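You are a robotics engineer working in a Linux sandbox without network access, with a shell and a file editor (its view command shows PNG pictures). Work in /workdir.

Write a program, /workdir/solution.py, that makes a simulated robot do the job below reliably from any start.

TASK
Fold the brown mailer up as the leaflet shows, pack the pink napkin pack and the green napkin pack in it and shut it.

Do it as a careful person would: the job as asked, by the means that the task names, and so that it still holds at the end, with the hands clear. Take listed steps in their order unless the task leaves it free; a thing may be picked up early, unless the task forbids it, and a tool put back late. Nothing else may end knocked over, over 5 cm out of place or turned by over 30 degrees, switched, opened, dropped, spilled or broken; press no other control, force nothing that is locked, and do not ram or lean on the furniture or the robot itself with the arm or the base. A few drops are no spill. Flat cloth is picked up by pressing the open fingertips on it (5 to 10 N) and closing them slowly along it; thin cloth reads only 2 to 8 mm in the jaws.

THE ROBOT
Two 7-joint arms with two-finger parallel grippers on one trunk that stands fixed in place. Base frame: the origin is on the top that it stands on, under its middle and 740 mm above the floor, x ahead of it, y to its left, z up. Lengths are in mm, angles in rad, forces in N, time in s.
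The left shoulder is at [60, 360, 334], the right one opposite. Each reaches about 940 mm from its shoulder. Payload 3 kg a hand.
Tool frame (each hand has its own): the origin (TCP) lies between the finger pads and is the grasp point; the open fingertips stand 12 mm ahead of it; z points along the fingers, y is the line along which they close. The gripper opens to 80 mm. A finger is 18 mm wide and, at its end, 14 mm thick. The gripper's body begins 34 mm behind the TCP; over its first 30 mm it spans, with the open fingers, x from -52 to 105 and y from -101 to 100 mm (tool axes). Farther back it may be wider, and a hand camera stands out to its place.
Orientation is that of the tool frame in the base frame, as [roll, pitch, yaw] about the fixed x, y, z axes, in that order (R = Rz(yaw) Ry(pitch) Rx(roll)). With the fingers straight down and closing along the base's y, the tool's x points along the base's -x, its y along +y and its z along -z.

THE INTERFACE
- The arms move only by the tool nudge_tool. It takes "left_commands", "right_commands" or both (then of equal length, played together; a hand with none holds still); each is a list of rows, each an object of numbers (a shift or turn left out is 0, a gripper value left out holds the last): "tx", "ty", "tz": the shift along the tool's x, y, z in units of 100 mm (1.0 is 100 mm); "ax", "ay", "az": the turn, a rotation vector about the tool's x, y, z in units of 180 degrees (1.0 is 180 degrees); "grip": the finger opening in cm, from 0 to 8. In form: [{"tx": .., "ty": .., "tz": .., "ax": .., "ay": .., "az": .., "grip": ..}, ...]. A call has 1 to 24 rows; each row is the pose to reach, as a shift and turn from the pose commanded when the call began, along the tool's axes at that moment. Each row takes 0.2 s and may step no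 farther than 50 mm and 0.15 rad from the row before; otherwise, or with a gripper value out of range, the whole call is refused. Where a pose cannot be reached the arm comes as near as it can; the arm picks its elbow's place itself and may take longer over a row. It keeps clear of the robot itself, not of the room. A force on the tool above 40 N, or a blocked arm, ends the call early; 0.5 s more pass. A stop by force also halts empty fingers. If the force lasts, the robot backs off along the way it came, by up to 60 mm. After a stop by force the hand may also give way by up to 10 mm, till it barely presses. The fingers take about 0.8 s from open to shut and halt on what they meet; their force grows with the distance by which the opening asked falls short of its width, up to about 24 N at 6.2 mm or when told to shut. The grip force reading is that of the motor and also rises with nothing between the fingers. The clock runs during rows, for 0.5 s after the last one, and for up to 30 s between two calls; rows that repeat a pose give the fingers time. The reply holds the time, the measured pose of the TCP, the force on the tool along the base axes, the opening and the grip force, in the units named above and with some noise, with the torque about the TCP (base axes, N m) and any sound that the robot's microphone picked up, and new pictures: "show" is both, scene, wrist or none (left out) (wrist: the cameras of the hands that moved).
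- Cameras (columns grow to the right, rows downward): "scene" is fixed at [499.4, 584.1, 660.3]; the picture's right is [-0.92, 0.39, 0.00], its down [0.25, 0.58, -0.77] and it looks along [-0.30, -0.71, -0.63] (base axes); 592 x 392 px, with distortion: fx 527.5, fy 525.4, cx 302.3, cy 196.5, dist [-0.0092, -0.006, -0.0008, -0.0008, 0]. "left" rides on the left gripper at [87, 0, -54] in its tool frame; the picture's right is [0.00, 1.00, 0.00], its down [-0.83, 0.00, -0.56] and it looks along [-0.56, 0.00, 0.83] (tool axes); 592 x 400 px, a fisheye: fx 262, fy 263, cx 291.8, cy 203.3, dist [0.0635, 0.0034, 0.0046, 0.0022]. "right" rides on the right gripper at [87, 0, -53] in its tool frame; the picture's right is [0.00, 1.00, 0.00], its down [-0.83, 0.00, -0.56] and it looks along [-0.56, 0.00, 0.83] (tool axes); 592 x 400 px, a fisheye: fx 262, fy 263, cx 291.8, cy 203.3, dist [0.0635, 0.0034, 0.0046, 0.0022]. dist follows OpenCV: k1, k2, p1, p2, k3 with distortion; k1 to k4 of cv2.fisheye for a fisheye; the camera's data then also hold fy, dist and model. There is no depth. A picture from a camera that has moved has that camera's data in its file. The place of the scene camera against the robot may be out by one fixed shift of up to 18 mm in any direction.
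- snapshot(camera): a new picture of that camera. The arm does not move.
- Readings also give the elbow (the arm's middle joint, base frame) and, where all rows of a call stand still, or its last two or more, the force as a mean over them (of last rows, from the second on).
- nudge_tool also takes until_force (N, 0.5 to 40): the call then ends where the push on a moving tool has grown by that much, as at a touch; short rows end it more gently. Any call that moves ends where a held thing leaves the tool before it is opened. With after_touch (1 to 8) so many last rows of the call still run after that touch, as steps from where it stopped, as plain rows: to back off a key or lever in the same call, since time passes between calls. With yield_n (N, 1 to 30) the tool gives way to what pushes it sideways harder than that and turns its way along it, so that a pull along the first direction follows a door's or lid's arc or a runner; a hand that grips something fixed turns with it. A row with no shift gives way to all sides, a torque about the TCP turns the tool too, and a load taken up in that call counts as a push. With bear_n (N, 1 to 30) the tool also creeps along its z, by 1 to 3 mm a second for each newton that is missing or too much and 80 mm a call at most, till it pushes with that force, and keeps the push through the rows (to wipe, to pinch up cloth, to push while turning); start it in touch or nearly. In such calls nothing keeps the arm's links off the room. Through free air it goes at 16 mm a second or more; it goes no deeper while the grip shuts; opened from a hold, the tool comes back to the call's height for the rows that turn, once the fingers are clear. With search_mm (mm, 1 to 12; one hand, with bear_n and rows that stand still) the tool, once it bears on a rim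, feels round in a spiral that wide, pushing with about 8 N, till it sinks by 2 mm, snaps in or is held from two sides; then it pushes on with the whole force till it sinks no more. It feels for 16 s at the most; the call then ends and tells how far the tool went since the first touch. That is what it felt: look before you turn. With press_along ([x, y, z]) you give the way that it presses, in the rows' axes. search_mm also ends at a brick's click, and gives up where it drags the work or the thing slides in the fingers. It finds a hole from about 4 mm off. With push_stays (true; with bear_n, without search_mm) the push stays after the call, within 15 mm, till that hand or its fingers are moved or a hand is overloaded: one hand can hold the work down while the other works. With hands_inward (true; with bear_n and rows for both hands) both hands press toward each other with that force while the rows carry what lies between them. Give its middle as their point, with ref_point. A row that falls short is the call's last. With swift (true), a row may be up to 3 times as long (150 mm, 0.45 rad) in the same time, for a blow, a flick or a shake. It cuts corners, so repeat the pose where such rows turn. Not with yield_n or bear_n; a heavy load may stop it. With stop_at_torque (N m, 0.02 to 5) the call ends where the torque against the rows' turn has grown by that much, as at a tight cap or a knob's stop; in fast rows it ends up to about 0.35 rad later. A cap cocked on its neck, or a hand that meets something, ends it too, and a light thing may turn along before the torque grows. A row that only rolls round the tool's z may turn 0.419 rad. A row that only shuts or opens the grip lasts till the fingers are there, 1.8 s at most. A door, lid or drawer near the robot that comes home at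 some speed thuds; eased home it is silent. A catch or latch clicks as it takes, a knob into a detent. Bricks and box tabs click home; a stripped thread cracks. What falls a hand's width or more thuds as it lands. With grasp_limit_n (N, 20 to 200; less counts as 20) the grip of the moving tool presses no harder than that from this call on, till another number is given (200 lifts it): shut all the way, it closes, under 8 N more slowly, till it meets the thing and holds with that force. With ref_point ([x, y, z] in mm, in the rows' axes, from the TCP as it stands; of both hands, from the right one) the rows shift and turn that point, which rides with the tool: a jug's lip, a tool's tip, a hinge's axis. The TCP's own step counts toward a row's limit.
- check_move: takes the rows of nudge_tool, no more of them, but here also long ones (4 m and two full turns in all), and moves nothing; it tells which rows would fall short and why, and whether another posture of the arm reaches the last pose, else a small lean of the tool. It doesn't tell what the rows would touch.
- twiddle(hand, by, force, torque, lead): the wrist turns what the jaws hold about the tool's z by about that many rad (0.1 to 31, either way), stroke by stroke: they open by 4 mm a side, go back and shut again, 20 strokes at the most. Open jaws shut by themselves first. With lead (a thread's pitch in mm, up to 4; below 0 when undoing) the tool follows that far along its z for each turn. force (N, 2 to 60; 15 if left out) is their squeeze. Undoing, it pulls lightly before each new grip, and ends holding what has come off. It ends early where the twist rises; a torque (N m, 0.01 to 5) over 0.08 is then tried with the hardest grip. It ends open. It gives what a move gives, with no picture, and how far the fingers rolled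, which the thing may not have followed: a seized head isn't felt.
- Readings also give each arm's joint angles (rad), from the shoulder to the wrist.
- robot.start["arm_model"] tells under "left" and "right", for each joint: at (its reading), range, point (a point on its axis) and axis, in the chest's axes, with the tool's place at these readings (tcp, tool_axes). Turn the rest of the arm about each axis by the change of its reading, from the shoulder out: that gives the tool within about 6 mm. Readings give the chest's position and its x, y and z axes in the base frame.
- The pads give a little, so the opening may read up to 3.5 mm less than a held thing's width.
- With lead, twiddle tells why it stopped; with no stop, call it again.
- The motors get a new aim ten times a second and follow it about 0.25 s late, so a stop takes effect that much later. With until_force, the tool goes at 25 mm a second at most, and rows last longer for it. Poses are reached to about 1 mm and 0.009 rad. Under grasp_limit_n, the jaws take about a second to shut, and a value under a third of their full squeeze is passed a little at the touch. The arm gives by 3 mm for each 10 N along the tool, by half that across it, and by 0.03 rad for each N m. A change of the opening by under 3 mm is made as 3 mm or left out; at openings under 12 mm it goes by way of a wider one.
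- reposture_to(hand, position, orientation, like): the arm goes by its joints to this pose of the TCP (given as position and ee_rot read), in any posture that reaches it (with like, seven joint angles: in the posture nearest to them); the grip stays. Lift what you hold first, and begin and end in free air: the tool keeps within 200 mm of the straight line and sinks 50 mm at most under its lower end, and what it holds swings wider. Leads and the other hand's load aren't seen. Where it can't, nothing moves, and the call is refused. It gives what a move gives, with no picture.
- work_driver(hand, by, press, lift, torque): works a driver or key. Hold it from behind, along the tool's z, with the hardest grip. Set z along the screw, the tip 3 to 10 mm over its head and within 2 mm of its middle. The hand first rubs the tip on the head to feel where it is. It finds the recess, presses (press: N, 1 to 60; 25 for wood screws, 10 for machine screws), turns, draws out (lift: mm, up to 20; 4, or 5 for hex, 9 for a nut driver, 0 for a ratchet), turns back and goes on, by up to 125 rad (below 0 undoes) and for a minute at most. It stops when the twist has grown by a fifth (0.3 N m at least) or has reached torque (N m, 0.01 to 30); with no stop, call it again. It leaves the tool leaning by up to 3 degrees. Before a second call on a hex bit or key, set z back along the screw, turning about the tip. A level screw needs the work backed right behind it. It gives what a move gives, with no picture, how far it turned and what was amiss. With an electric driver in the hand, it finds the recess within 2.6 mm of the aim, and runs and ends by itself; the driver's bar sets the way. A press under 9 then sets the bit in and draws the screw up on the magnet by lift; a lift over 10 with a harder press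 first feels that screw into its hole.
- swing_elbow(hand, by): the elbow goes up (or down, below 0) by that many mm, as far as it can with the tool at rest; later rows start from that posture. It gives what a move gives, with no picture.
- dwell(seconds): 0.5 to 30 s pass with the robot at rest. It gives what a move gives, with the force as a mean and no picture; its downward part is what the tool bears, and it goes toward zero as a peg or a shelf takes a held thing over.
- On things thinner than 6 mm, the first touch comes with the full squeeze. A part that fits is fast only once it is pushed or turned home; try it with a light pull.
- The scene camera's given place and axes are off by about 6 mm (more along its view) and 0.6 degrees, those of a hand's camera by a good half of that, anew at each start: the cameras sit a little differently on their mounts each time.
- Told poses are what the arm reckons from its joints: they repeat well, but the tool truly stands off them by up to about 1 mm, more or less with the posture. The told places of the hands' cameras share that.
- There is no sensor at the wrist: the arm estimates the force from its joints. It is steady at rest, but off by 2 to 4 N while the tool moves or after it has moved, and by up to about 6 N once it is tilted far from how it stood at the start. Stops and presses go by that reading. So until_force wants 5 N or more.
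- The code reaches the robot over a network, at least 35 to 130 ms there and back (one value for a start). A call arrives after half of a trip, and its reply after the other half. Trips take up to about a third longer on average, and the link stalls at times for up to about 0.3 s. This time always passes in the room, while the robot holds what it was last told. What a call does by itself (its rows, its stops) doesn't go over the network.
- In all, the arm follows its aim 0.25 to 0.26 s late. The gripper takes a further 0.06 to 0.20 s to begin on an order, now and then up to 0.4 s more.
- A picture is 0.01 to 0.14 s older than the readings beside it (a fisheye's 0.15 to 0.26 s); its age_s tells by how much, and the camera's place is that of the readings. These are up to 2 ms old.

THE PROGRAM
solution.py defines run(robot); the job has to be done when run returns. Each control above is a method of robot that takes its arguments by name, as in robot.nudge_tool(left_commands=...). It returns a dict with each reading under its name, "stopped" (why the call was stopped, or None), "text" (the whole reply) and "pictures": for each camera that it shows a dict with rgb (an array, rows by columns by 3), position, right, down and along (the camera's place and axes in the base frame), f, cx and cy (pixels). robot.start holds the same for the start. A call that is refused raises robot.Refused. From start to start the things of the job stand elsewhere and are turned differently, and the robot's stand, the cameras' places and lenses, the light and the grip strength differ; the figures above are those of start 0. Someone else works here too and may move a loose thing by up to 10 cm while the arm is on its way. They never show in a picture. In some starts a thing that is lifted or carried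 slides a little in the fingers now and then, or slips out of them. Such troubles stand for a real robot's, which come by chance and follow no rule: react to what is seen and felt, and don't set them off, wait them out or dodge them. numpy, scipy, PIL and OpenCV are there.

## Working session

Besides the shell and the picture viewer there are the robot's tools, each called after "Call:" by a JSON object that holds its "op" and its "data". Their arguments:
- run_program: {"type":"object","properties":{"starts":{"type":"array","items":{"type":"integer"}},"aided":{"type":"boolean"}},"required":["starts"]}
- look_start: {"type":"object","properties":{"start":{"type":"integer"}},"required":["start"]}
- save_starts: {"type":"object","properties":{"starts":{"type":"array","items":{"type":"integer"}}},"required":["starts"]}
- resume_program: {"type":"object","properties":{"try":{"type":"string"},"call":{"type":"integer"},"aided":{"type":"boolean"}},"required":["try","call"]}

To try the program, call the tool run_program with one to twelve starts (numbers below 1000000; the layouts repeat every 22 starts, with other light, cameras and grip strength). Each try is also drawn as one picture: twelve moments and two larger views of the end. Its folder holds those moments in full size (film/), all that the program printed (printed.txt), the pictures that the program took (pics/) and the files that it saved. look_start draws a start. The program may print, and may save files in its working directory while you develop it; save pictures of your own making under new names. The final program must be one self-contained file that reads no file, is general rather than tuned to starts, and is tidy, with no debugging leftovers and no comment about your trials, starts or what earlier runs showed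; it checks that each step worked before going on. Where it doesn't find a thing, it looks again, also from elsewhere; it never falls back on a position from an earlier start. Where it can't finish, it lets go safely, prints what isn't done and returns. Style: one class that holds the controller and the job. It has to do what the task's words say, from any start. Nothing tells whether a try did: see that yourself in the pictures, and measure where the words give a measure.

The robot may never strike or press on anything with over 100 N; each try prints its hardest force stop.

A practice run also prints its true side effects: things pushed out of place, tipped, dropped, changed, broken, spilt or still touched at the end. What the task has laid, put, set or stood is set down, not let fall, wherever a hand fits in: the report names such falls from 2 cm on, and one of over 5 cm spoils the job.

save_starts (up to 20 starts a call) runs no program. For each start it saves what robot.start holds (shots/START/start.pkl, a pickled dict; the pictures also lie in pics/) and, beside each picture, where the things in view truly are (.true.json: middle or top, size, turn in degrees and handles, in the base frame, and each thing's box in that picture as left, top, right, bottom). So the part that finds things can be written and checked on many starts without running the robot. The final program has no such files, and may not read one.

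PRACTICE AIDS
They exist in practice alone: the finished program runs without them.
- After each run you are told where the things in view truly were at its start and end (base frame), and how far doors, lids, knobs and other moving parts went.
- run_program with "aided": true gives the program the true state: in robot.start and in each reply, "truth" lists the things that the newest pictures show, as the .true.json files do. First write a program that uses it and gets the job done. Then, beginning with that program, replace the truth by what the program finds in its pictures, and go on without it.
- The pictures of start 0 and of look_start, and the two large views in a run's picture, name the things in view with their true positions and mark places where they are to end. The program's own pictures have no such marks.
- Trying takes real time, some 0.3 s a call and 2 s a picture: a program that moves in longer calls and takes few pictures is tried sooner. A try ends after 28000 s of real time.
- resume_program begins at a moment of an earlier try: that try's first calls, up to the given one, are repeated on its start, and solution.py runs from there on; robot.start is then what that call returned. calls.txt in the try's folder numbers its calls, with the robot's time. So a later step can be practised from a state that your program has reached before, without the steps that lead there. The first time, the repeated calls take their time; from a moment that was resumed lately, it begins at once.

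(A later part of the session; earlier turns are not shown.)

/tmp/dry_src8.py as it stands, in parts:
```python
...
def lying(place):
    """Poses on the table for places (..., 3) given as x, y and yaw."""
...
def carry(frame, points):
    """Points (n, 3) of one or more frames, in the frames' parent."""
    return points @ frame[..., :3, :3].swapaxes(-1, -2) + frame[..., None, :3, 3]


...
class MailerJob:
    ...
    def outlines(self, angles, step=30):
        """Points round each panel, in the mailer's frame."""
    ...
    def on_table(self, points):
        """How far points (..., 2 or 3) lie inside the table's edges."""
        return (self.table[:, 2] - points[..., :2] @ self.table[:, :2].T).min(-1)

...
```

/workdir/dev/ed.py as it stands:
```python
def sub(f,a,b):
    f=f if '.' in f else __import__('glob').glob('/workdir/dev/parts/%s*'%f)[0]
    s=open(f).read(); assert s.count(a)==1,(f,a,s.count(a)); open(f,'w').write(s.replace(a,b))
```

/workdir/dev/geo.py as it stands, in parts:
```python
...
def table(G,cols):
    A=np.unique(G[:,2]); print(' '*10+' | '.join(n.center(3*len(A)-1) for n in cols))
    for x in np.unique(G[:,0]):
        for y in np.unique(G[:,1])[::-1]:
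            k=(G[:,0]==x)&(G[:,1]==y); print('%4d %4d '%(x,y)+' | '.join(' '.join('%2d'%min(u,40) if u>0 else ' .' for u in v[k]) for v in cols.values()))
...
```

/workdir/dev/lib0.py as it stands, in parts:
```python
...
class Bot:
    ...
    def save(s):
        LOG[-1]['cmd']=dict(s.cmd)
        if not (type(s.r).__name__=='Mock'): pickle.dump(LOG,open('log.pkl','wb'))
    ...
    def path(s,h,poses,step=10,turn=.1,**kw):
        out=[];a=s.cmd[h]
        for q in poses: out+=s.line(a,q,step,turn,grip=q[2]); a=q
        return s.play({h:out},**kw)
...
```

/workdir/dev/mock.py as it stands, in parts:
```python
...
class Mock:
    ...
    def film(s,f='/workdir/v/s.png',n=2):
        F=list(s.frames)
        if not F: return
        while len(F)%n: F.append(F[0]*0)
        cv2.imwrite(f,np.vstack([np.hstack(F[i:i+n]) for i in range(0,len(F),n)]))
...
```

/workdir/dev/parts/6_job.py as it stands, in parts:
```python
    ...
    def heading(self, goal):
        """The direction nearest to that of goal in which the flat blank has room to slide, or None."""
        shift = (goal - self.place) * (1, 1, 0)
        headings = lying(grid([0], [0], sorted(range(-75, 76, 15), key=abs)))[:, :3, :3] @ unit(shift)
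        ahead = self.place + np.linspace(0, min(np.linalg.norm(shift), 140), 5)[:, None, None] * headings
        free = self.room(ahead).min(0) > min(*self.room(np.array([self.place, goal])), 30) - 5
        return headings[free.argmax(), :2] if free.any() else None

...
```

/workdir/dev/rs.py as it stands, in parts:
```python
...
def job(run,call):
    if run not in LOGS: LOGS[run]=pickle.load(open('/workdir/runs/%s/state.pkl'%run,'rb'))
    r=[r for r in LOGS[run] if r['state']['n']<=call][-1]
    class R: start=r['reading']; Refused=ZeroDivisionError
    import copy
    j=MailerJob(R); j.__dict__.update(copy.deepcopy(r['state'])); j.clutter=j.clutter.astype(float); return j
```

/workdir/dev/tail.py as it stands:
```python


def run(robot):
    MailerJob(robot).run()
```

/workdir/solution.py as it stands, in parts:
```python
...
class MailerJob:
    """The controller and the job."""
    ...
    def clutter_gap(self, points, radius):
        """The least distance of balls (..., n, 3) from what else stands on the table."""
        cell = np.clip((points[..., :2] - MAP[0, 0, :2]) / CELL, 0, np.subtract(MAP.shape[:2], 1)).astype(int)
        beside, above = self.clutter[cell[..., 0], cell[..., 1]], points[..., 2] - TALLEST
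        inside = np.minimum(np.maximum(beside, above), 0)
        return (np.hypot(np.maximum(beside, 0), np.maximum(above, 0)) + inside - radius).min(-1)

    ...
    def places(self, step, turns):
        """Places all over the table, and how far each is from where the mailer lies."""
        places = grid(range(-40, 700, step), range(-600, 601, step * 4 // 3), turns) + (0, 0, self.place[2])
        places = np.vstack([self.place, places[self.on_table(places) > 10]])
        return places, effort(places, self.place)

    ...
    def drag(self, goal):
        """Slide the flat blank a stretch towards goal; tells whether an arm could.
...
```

```bash
cd /workdir; grep -n -i "drag\|slid" runs/068_start130/printed.txt | tail -30; wc -l solution.py; cat dev/rs.py
```

```text
1918 solution.py
# real state: job(run, call) gives a MailerJob as it stood then
import sys,glob,pickle,numpy as np,time
src=''.join(open(f).read() for f in sorted(glob.glob('/workdir/dev/parts/*.py'))); open('/tmp/rs_src.py','w').write(src); exec(compile(src,'/tmp/rs_src.py','exec'),globals())
np.set_printoptions(precision=1,suppress=True,linewidth=200)
LOGS={}
def job(run,call):
    if run not in LOGS: LOGS[run]=pickle.load(open('/workdir/runs/%s/state.pkl'%run,'rb'))
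    r=[r for r in LOGS[run] if r['state']['n']<=call][-1]
    class R: start=r['reading']; Refused=ZeroDivisionError
    import copy
    j=MailerJob(R); j.__dict__.update(copy.deepcopy(r['state'])); j.clutter=j.clutter.astype(float); return j
```

```bash
cd /workdir; tail -60 runs/068_start130/printed.txt | cut -c1-200 | head -0; grep -n "" runs/068_start130/printed.txt | sed -n 1,70p | cut -c1-170; sed -n 160,196p dev/parts/6_job.py
```

```text
1:Setback (looking): the mailer does not look as it should.
2:Setback (raising the front wall): the mailer does not look as it should.
3:Setback (looking): the mailer does not look as it should.
4:Giving up: the mailer does not look as it should. Not done: raising the front wall, raising the back wall, folding the ears, rolli
5:== end: call 282 t550 cpu135
        try:
            self.move(hand, leg, step=1)
        except Setback:
            self.move(hand, leg, step=0.5)
        for depth in (3, 6, 9, 12):
            if leg[-1][1] and self.reading[f"{hand}_contact_force"][2] < BEARING:
                self.move(hand, shifted(leg, z=-depth), step=1)

    def leave_hold(self, hand):
        above, down, close = self.holds.pop(hand)[:3]
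        self.move(hand, shifted(close, z=1, gap=close[0][1]) + close[:1] + down[1:], step=3)
        self.move(hand, down[:1] + above, step=20)

    def haul(self, goal):
        """Slide the mailer to goal by its front wall, if there is a way."""
        hauls = self.hauls(goal)
        for hand, hold, joints, route in hauls:
            self.rest(OTHER[hand])
            self.take_hold(hand, hold, joints)
            held = hold[2][-1][0]
            try:
                self.move(hand, [(frame @ held, 0) for frame in lying(route)], step=16, turn=4.5, frame=EYE)
            finally:
                frame = self.aim[hand] @ np.linalg.inv(held)
                self.place = np.append(frame[:2, 3], np.degrees(np.arctan2(frame[1, 0], frame[0, 0])))
            self.leave_hold(hand)
        return bool(hauls)

    def heading(self, goal):
        """The direction nearest to that of goal in which the flat blank has room to slide, or None."""
        shift = (goal - self.place) * (1, 1, 0)
        headings = lying(grid([0], [0], sorted(range(-75, 76, 15), key=abs)))[:, :3, :3] @ unit(shift)
        ahead = self.place + np.linspace(0, min(np.linalg.norm(shift), 140), 5)[:, None, None] * headings
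        free = self.room(ahead).min(0) > min(*self.room(np.array([self.place, goal])), 30) - 5
        return headings[free.argmax(), :2] if free.any() else None

    def drag(self, goal):
```

View /workdir/runs/068_start127/film.png

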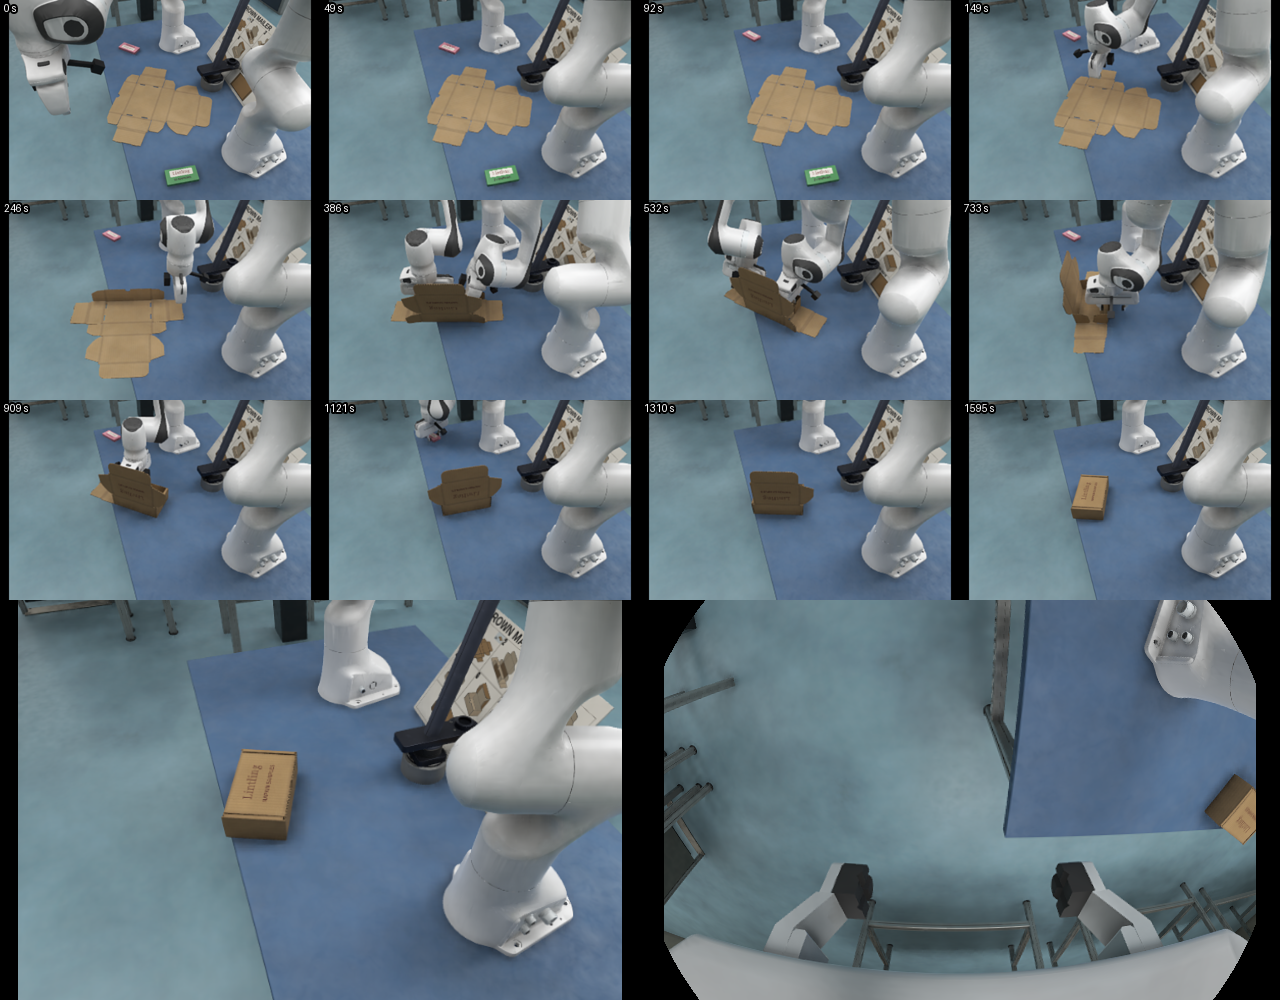

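```bash
cd /workdir; ls runs/068_start130; grep -n -i "drag" runs/068_start130/log.txt | tail -12 | cut -c1-200; grep -n -i "drag" runs/068_start127/log.txt | head -12 | cut -c1-200; grep -n "def outlines" -A14 dev/parts/*.py
```

```text
calls.txt
film
film.png
log.txt
pics
printed.txt
shots.pkl
solution.py
state.pkl
86:drag [317.2 244.3 -95.1] [440.  420.  -95.1]
87:  alone drag left [38.1 28.2 15.3] [0.43, -0.08, 0.02, 2.87, 0.74, 0.53, 0.72] gap 33 {'shunned': ['right'], 'least': 8.0}
89:189 drag M+0-0+0  |l F0,-3,1 w60.1
91:192 drag M+15-2+0  |l F4,-3,8 w59.8 e2
94:drag [373.  315.  -94.7] [440.  420.  -94.7]
95:  alone drag left [ 39.  -20.2  15.3] [0.16, -0.11, 0.04, 2.9, 0.59, 0.6, 0.58] gap 33 {'shunned': ['right'], 'least': 8.0}
97:202 drag M+0+0-0  |l F2,-1,1 w63.0
99:204 drag M+72-36+1  |l F1,-2,2 w63.0
102:drag [387.1 334.4 -94.5] [440.  420.  -94.5]
103:  alone drag left [ 38.8 149.2  15.3] [0.09, 0.27, 0.0, 2.37, 0.55, 0.68, 0.83] gap 33 {'shunned': ['right'], 'least': 8.0}
105:214 drag M+0-0+1  |l F1,1,2 w67.0
107:217 drag M-38+20-2  |l F3,-1,9 w67.0 e2
35:drag [318.8   0.2  58.5] [365.    0.   58.5]
37:  alone drag left [-10.8  18.   15.3] [0.89, 0.2, 0.03, 2.47, 0.42, 0.74, 0.59] gap 33 {'shunned': [], 'least': 8.0}
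39:82 drag M+0-1-0  |l F2,-1,-1 w60.7
41:84 drag M-4+1+1  |l F-1,3,8 w60.7
dev/parts/2_arm.py:126:    def outlines(self, angles, step=30):
dev/parts/2_arm.py-127-        """Points round each panel, in the mailer's frame."""
dev/parts/2_arm.py-128-        frames, points = self.panel_frames(angles), {}
dev/parts/2_arm.py-129-        for name, (*_, outline) in PANELS.items():
dev/parts/2_arm.py-130-            corners = np.array([(x, y, CARD / 2) for x, y in outline])
dev/parts/2_arm.py-131-            points[name] = carry(frames[name], np.vstack([
dev/parts/2_arm.py-132-                np.linspace(start, end, int(np.linalg.norm(end - start) / step) + 1, endpoint=False)
dev/parts/2_arm.py-133-                for start, end in zip(corners, np.roll(corners, -1, 0))]))
dev/parts/2_arm.py-134-        return points
dev/parts/2_arm.py-135-
dev/parts/2_arm.py-136-    def card_boxes(self, frame, folds=()):
dev/parts/2_arm.py-137-        """Boxes round the panels that stand up."""
dev/parts/2_arm.py-138-        return [(frame, points.min(0), points.max(0))
dev/parts/2_arm.py-139-                for points in self.outlines(self.angles | dict(folds)).values() if points[:, 2].max() > 20]
dev/parts/2_arm.py-140-
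```

```bash
cd /workdir/dev; cat > /tmp/dl.py <<'E'
import re,glob,os
exec(open('/workdir/dev/rs.py').read())
for d in sorted(glob.glob('/workdir/runs/068_start*')):
    run=os.path.basename(d); lines=open(d+'/log.txt').read().split('\n')
    rows=[]
    for i,l in enumerate(lines):
        m=re.match(r'drag \[(.*?)\] \[(.*?)\]',l)
        if not m: continue
        p,g=[np.array(x.split(),float) for x in m.groups()]
        n=next((int(x.split()[0]) for x in lines[i:i+12] if re.match(r'\d+ ',x)),None)
        if n: rows.append((n,p,g))
    print(run,len(rows))
    for k,(n,p,g) in enumerate(rows[:14]):
        j=job(run,n); j.place=p; h=j.heading(g)
        if h is None: continue
        L=min(1.7*np.linalg.norm((g-p)[:2])+5,160)
        pts=np.vstack(list(j.outlines(j.angles).values())).mean(0)
        w=carry(lying(p),np.array([pts,(0,0,0)]))[:,:2]
        s=np.arange(0,400,2.)
        on=j.on_table(w[None]+s[:,None,None]*h).min(1)
        free=s[on>0].max() if (on>0).any() else -1
        mv=(rows[k+1][1]-p)[:2]@h if k+1<len(rows) else np.nan
        print('  ',n,p,g,'len %.0f free %.0f moved %.0f'%(L,free,mv),'BINDS' if L>free else '')
E
OMP_NUM_THREADS=1 timeout 100 python3 /tmp/dl.py
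```

```text
068_start113 1
   71 [164.5 172.2  95.8] [275.  -20.   95.8] len 160 free 270 moved nan 
068_start118 2
   67 [116.5 181.   68.8] [245.   40.   68.8] len 160 free 270 moved 83 
   85 [173.5 120.7  68.8] [245.   40.   68.8] len 160 free 188 moved nan 
068_start119 4
   87 [160.4  63.5  91.2] [275.  -40.   91.2] len 160 free 254 moved 1 
   101 [161.1  62.2  91.2] [275.  -40.   91.2] len 160 free 252 moved 4 
   118 [164.2  59.9  91.1] [275.  -40.   91.1] len 160 free 248 moved 81 
   131 [228.2   9.9  88.8] [275.    0.   88.8] len 86 free 122 moved nan 
068_start120 1
   68 [ 185.1 -136.1   88.7] [275.  -40.   88.7] len 160 free 236 moved nan 
068_start122 2
   71 [151.2 167.7  92.2] [260.  -40.   92.2] len 160 free 320 moved 108 
   88 [202.4  73.   91.4] [260.  -40.   91.4] len 160 free 214 moved nan 
068_start124 2
   63 [ 143.9 -162.9  109.1] [290.  -40.  109.1] len 160 free 266 moved 83 
   79 [ 211.8 -115.   109.1] [290.  -40.  109.1] len 160 free 188 moved nan 
068_start126 3
   71 [118.5 185.8  67.7] [245.   40.   67.7] len 160 free 274 moved 82 
   89 [174.6 126.4  67.5] [245.   40.   67.5] len 160 free 196 moved 73 
   101 [224.5  72.8  65.1] [260.   40.   65.1] len 87 free 100 moved nan 
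068_start127 1
   82 [318.8   0.2  58.5] [365.    0.   58.5] len 84 free 126 moved nan 
068_start129 144
   73 [ 16.5 197.5 -96.7] [ 470.  -400.   -81.7] len 160 free 398 moved 118 
   95 [ 30.5  80.3 -92.6] [ 451.  -395.   -77.6] len 160 free 398 moved 86 
   124 [ 27.2  -5.5 -88.6] [ 440.  -380.   -73.6] len 160 free 398 moved 164 
   149 [  61.3 -168.   -72.2] [ 460.  -395.   -79.2] len 160 free 288 moved 131 
   175 [  90.  -296.2  -77.6] [ 451.  -395.   -77.6] len 160 free 398 moved 141 
   194 [ 224.6 -340.3  -75.5] [ 452. -395.  -79.] len 160 free 380 moved 130 
   207 [ 352.1 -364.3  -78.6] [ 465.  -395.   -78.6] len 160 free 250 moved 96 
   219 [ 449.1 -374.9  -88.1] [ 440.  -380.   -73.1] len 23 free 150 moved 19 
   229 [ 427.4 -374.8  -91.5] [ 452.  -390.   -76.5] len 54 free 142 moved 17 
   240 [ 445.9 -376.5  -90.7] [ 462.  -410.   -82.7] len 68 free 80 moved 2 
   252 [ 452.4 -376.   -91.3] [ 448.  -390.   -76.3] len 30 free 76 moved 1 
   264 [ 451.4 -376.6  -90.6] [ 452.  -395.   -79.1] len 36 free 72 moved -0 
   275 [ 452.8 -376.4  -90.7] [ 462.  -410.   -82.7] len 64 free 76 moved 0 
   286 [ 455.4 -376.2  -90.9] [ 462.  -410.   -82.9] len 64 free 74 moved 0 
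068_start130 11
   71 [  57.2 -187.6  -93.5] [ 395.   400.  -108.5] len 160 free 398 moved 112 
   98 [ 92.6 -80.9 -93.7] [440.  420.  -93.7] len 160 free 398 moved 136 
   114 [142.5  45.2 -95.2] [440.  420.  -95.2] len 160 free 398 moved 101 
   127 [210.1 120.3 -93.6] [440.  420.  -93.6] len 160 free 398 moved 50 
   139 [242.9 157.8 -93.5] [ 395.   400.  -108.5] len 160 free 338 moved 9 
   151 [248.8 164.5 -94.8] [440.  420.  -94.8] len 160 free 350 moved 40 
   164 [275.2 194.9 -94.9] [440.  420.  -94.9] len 160 free 310 moved 38 
   177 [299.9 224.1 -95.2] [440.  420.  -95.2] len 160 free 270 moved 26 
   189 [317.2 244.3 -95.1] [440.  420.  -95.1] len 160 free 244 moved 90 
   202 [373.  315.  -94.7] [440.  420.  -94.7] len 160 free 154 moved 24 BINDS
   214 [387.1 334.4 -94.5] [440.  420.  -94.5] len 160 free 130 moved nan BINDS
068_start131 3
   61 [153.2 -25.3  99.6] [275.  -20.   99.6] len 160 free 194 moved 20 
   74 [173.5 -23.1  99.8] [275.  -20.   99.8] len 160 free 174 moved 67 
   87 [240.7 -18.4 100.6] [275.  -20.  100.6] len 63 free 106 moved nan 
068_start151 132
   73 [ 15.1 196.2 -96.1] [ 470.  -400.   -81.1] len 160 free 398 moved 114 
   95 [ 30.3  83.1 -92.5] [ 459.  -385.   -77.5] len 160 free 398 moved 11 
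   122 [ 31.1  71.6 -91.6] [ 475.  -395.   -81.1] len 160 free 398 moved 104 
   157 [ 38.2 -32.5 -85.3] [ 470.  -400.   -85.3] len 160 free 398 moved 156 
   180 [  56.1 -187.2  -84.2] [ 470.  -400.   -84.2] len 160 free 266 moved 174 
   206 [ 119.3 -350.   -74.8] [ 479.  -400.   -81.8] len 160 free 398 moved 97 
   225 [ 217.9 -345.2  -82.8] [ 470.  -400.   -82.8] len 160 free 384 moved 133 
   238 [ 348.1 -374.3  -81.8] [ 470.  -400.   -81.8] len 160 free 252 moved 17 
   248 [ 365.4 -374.9  -84. ] [ 470. -400.  -84.] len 160 free 234 moved 101 
   260 [ 469.  -374.2 -100.7] [ 453.  -385.   -77.7] len 38 free 102 moved 10 
   271 [ 457.  -374.1 -102.7] [ 485.  -390.   -79.7] len 60 free 112 moved 20 
   281 [ 480.2 -374.5 -104.3] [ 483.  -395.   -81.3] len 40 free 68 moved 4 
   292 [ 487.3 -374.3 -104.4] [ 482.  -400.   -81.4] len 50 free 96 moved 12 
   304 [ 473.  -373.8 -101.7] [ 470.  -390.   -79.7] len 33 free 56 moved -0 
```

```bash
cd /workdir/dev; cp ../solution.py old/solution_068_final.py; cat > /tmp/edit.py <<'E'
import sys; sys.path.insert(0,'/workdir/dev')
from ed import sub
sub('2','''    def room(self, places):
        """How much room the mailer has at these places, and how safely it lies on the table."""
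        frames = lying(places)
        points = np.vstack(list(self.outlines(self.angles).values()))
        weight = carry(frames, points.mean(0)[None])[..., 0, :]
        standing = carry(frames, points[points[:, 2] > 8])
        return np.min([self.on_table(weight) - 10, self.on_table(frames[..., :3, 3]) - 10,
                       self.clutter_gap(carry(frames, points), 0),
''','''    def footing(self, places):
        """How far the mailer's weight and the middle of its floor lie inside the table's edges at these places."""
        weight = np.vstack(list(self.outlines(self.angles).values())).mean(0)
        return self.on_table(carry(lying(places), np.array([weight, (0, 0, 0)]))).min(-1)

    def room(self, places):
        """How much room the mailer has at these places, and how safely it lies on the table."""
        frames = lying(places)
        points = np.vstack(list(self.outlines(self.angles).values()))
        standing = carry(frames, points[points[:, 2] > 8])
        return np.min([self.footing(places) - 10, self.clutter_gap(carry(frames, points), 0),
''')
sub('6','''        so the other arm is preferred.
''','''        so the other arm is preferred. The stretch ends short of where the blank would tip off if they did not slip.
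''')
sub('6','''        for longest in (160, 80):
            length = min(1.7 * np.linalg.norm((goal - self.place)[:2]) + 5, longest)
''','''        ahead = np.arange(0, 200, 2)
        brink = ahead[self.footing(self.place + np.outer(ahead, (*heading, 0))) > 0].max(initial=32)
        for longest in (160, 80):
            length = min(1.7 * np.linalg.norm((goal - self.place)[:2]) + 5, longest, brink - 12)
''')
E
python3 /tmp/edit.py; cat parts/*.py tail.py > /tmp/new_solution.py; diff ../solution.py /tmp/new_solution.py; awk 'length>120' /tmp/new_solution.py
cat > /tmp/cmp.py <<'E'
import re,glob,os,sys,copy,importlib.util
exec(open('/workdir/dev/rs.py').read())
spec=importlib.util.spec_from_file_location('oldsol','/workdir/dev/old/solution_068_final.py'); old=importlib.util.module_from_spec(spec); spec.loader.exec_module(old)
run='068_start'+sys.argv[1]; lines=open('/workdir/runs/%s/log.txt'%run).read().split('\n'); rows=[]
for i,l in enumerate(lines):
    m=re.match(r'drag \[(.*?)\] \[(.*?)\]',l)
    if m:
        n=next((int(x.split()[0]) for x in lines[i:i+12] if re.match(r'\d+ ',x)),None)
        if n: rows.append((n,*[np.array(x.split(),float) for x in m.groups()]))
class Done(Exception): pass
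rng=np.random.default_rng(0)
for n,p,g in rows[:14][-4:]:
    j=job(run,n); j.place=p
    for shape in ((3,),(7,3),(5,11,3)):
        q=rng.uniform(-1,1,shape)*(300,400,180)+(200,0,0)
        a,b=j.room(q),old.MailerJob.room(j,q); assert np.shape(a)==np.shape(b) and np.allclose(a,b)
    out=[]
    for f in (old.MailerJob.drag,MailerJob.drag):
        got=[]
        def stroke(start,way,twist,camera): got.append(np.linalg.norm(way)); raise Done
        j.drag_stroke=stroke
        try: f(j,g)
        except Done: pass
        out.append(got)
    print(run,n,'old/new length',np.round(out).ravel())
if sys.argv[1]=='130':
    j=job(run,209); j.place=rows[-1][1]; log=[]
    j.glance=lambda h:None; j.rise=lambda *a:None; j.travel=lambda *a,**k:None
    j.move=lambda h,leg,**k:log.append((h,len(leg),leg[-1][0][:3,3]))
    try: print(j.drag(rows[-1][2]),j.place,log)
    except Exception as e: import traceback; traceback.print_exc()
E
for s in 113 118 119 120 122 124 126 127 130 131; do (OMP_NUM_THREADS=1 timeout 80 python3 /tmp/cmp.py $s > /tmp/cmp_$s.txt 2>&1); done; cat /tmp/cmp_1??.txt
```

```text
413a414,418
>     def footing(self, places):
>         """How far the mailer's weight and the middle of its floor lie inside the table's edges at these places."""
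>         weight = np.vstack(list(self.outlines(self.angles).values())).mean(0)
>         return self.on_table(carry(lying(places), np.array([weight, (0, 0, 0)]))).min(-1)
> 
418d422
<         weight = carry(frames, points.mean(0)[None])[..., 0, :]
420,421c424
<         return np.min([self.on_table(weight) - 10, self.on_table(frames[..., :3, 3]) - 10,
<                        self.clutter_gap(carry(frames, points), 0),
---
>         return np.min([self.footing(places) - 10, self.clutter_gap(carry(frames, points), 0),
1462c1465
<         so the other arm is preferred.
---
>         so the other arm is preferred. The stretch ends short of where the blank would tip off if they did not slip.
1467a1471,1472
>         ahead = np.arange(0, 200, 2)
>         brink = ahead[self.footing(self.place + np.outer(ahead, (*heading, 0))) > 0].max(initial=32)
1469c1474
<             length = min(1.7 * np.linalg.norm((goal - self.place)[:2]) + 5, longest)
---
>             length = min(1.7 * np.linalg.norm((goal - self.place)[:2]) + 5, longest, brink - 12)
068_start113 71 old/new length [160. 160.]
068_start118 67 old/new length [160. 160.]
068_start118 85 old/new length [160. 160.]
068_start119 87 old/new length [160. 160.]
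068_start119 101 old/new length [160. 160.]
068_start119 118 old/new length [160. 160.]
068_start119 131 old/new length [86. 86.]
068_start120 68 old/new length [160. 160.]
068_start122 71 old/new length [160. 160.]
068_start122 88 old/new length [160. 160.]
068_start124 63 old/new length [160. 160.]
068_start124 79 old/new length [160. 160.]
068_start126 71 old/new length [160. 160.]
068_start126 89 old/new length [160. 160.]
068_start126 101 old/new length [87. 87.]
068_start127 82 old/new length [84. 84.]
068_start130 177 old/new length [160. 160.]
068_start130 189 old/new length [160. 160.]
068_start130 202 old/new length [160. 142.]
068_start130 214 old/new length [160. 118.]
True [427.4 399.6 -94.5] [('left', 2, array([ 28. , -14.1,  23.3])), ('left', 1, array([ 28. , -14.1,  15.3])), ('left', 5, array([-77.2,  39.4,  13.7]))]
068_start131 61 old/new length [160. 160.]
068_start131 74 old/new length [160. 160.]
068_start131 87 old/new length [63. 63.]
```

```bash
cd /workdir/dev; grep -n "footing" /tmp/new_solution.py; cp /tmp/new_solution.py ../solution.py; cd /tmp && python3 -c "
import importlib.util,pickle,glob
s=importlib.util.spec_from_file_location('s','/workdir/solution.py'); m=importlib.util.module_from_spec(s); s.loader.exec_module(m); print('import ok',callable(m.run))"; cd /workdir; python3 -m pyflakes solution.py 2>&1 | head; grep -n "^class \|^def run\|^import\|^from" solution.py; grep -n -i "open(\|pickle\|truth\|imwrite\|np.save\|np.load\|trial\|debug" solution.py; grep -n "print(" solution.py; tail -8 solution.py; cd dev; (OMP_NUM_THREADS=1 timeout 150 python3 -u dry.py 5 2>&1 | tail -6 | cut -c1-160)
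```

```text
414:    def footing(self, places):
424:        return np.min([self.footing(places) - 10, self.clutter_gap(carry(frames, points), 0),
1472:        brink = ahead[self.footing(self.place + np.outer(ahead, (*heading, 0))) > 0].max(initial=32)
import ok True
python3.13: No module named pyflakes
7:import itertools
8:from collections import namedtuple
9:from contextlib import contextmanager, suppress
10:from functools import partial
12:import cv2
13:import numpy as np
14:from scipy.ndimage import map_coordinates
15:from scipy.optimize import least_squares
16:from scipy.sparse.csgraph import dijkstra
17:from scipy.spatial.transform import Rotation
235:class Setback(Exception):
239:class MailerJob:
1922:def run(robot):
919:                             key=lambda trial: doubt(badness(place, trial), place, trial))
1853:            print(f"Setback (looking): {setback}.")
1868:                print(f"Setback ({what}): {setback}.")
1914:            print("Done: the mailer is folded, packed and shut.")
1916:            print(f"Giving up: {setback}. Not done: {', '.join(step.name for step in steps)}.")
            print(f"Giving up: {setback}. Not done: {', '.join(step.name for step in steps)}.")
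        finally:
            with suppress(Setback):
                self.let_go()


def run(robot):
    MailerJob(robot).run()
prepared left side None [286.7 -18.6 -92.7] hold [] way [0] cpu0 gap 33
== shutting the lid: call 567 t1249 cpu80
prepared left side None [287.8 -19.9 -92.6] hold [] way [0] cpu0 gap 33
Done: the mailer is folded, packed and shut.
== end: call 584 t1298 cpu80
real 80
```

```bash
cd /workdir; for s in 113 118 119 120 122 124 126 127 129 130 131 151; do echo "== $s"; cut -c1-130 runs/068_start$s/printed.txt | sort | uniq -c | head -8; done; python3 - <<'E'
from PIL import Image
ss=[113,118,119,120,122,124,126,127,131,129,130,151]
W,H=420,280
o=Image.new('RGB',(W*3,H*4))
from PIL import ImageDraw
for i,s in enumerate(ss):
    im=Image.open(f'/workdir/runs/068_start{s}/film.png').convert('RGB').crop((18,600,622,1000)).resize((W,H))
    ImageDraw.Draw(im).text((5,5),str(s),fill=(255,255,0))
    o.paste(im,(i%3*W,i//3*H))
o.save('/tmp/ends_068.png')
E
```

```text
== 113
      1 == end: call 902 t2073 cpu598
      1 Done: the mailer is folded, packed and shut.
      1 Setback (folding the ears): the right arm finds no free way.
      1 Setback (folding the ears): there is no place where the arms can do the next step.
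== 118
      1 == end: call 966 t2142 cpu664
      1 Done: the mailer is folded, packed and shut.
      1 Setback (folding the ears): there is no place where the arms can do the next step.
== 119
      1 == end: call 863 t1825 cpu163
      1 Done: the mailer is folded, packed and shut.
== 120
      1 == end: call 906 t1917 cpu163
      1 Done: the mailer is folded, packed and shut.
      1 Setback (folding the lid's wings): the mailer is not where it was.
== 122
      1 == end: call 912 t2030 cpu349
      1 Done: the mailer is folded, packed and shut.
== 124
      1 == end: call 869 t1806 cpu176
      1 Done: the mailer is folded, packed and shut.
      1 Setback (packing the green pack): the right arm finds no free way.
      1 Setback (packing the pink pack): the pink pack is not in the hand.
== 126
      1 == end: call 943 t2079 cpu397
      1 Done: the mailer is folded, packed and shut.
== 127
      1 == end: call 760 t1595 cpu92
      1 Done: the mailer is folded, packed and shut.
      1 Setback (folding the ears): the mailer is not where it was.
      1 Setback (packing the pink pack): the right hand was stopped in row 6 (right hand): the held thing left the tool; the commanded pos
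      1 Setback (rolling the side walls): the mailer is not where it was.
== 129
      1 == end: call 1858 t5363 cpu2581
      1 Giving up: raising the front wall did not work. Not done: raising the front wall, raising the back wall, folding the ears, rolling
      6 Setback (raising the front wall): there is no place where the arms can do the next step.
== 130
      1 == end: call 282 t550 cpu135
      1 Giving up: the mailer does not look as it should. Not done: raising the front wall, raising the back wall, folding the ears, rolli
      2 Setback (looking): the mailer does not look as it should.
      1 Setback (raising the front wall): the mailer does not look as it should.
== 131
      1 == end: call 826 t1712 cpu134
      1 Done: the mailer is folded, packed and shut.
      1 Setback (packing the green pack): the right arm finds no free way.
== 151
      1 == end: call 1734 t4815 cpu2493
      1 Giving up: raising the back wall did not work. Not done: raising the back wall, folding the ears, rolling the side walls, packing 
      5 Setback (raising the back wall): there is no place where the arms can do the next step.
      5 Setback (raising the front wall): there is no place where the arms can do the next step.
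```

View /tmp/ends_068.png

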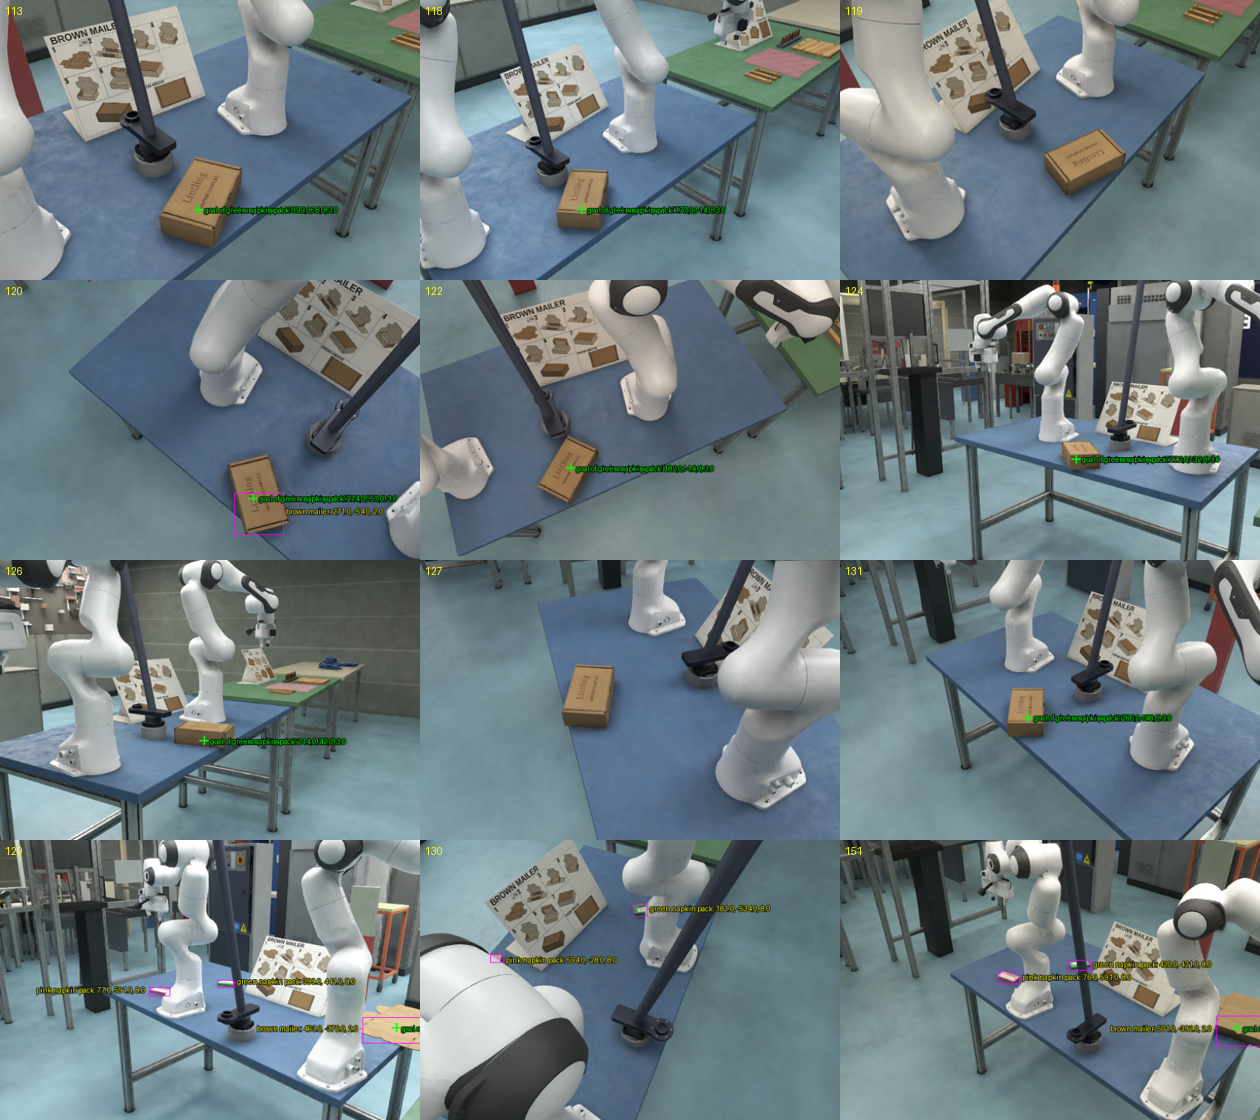

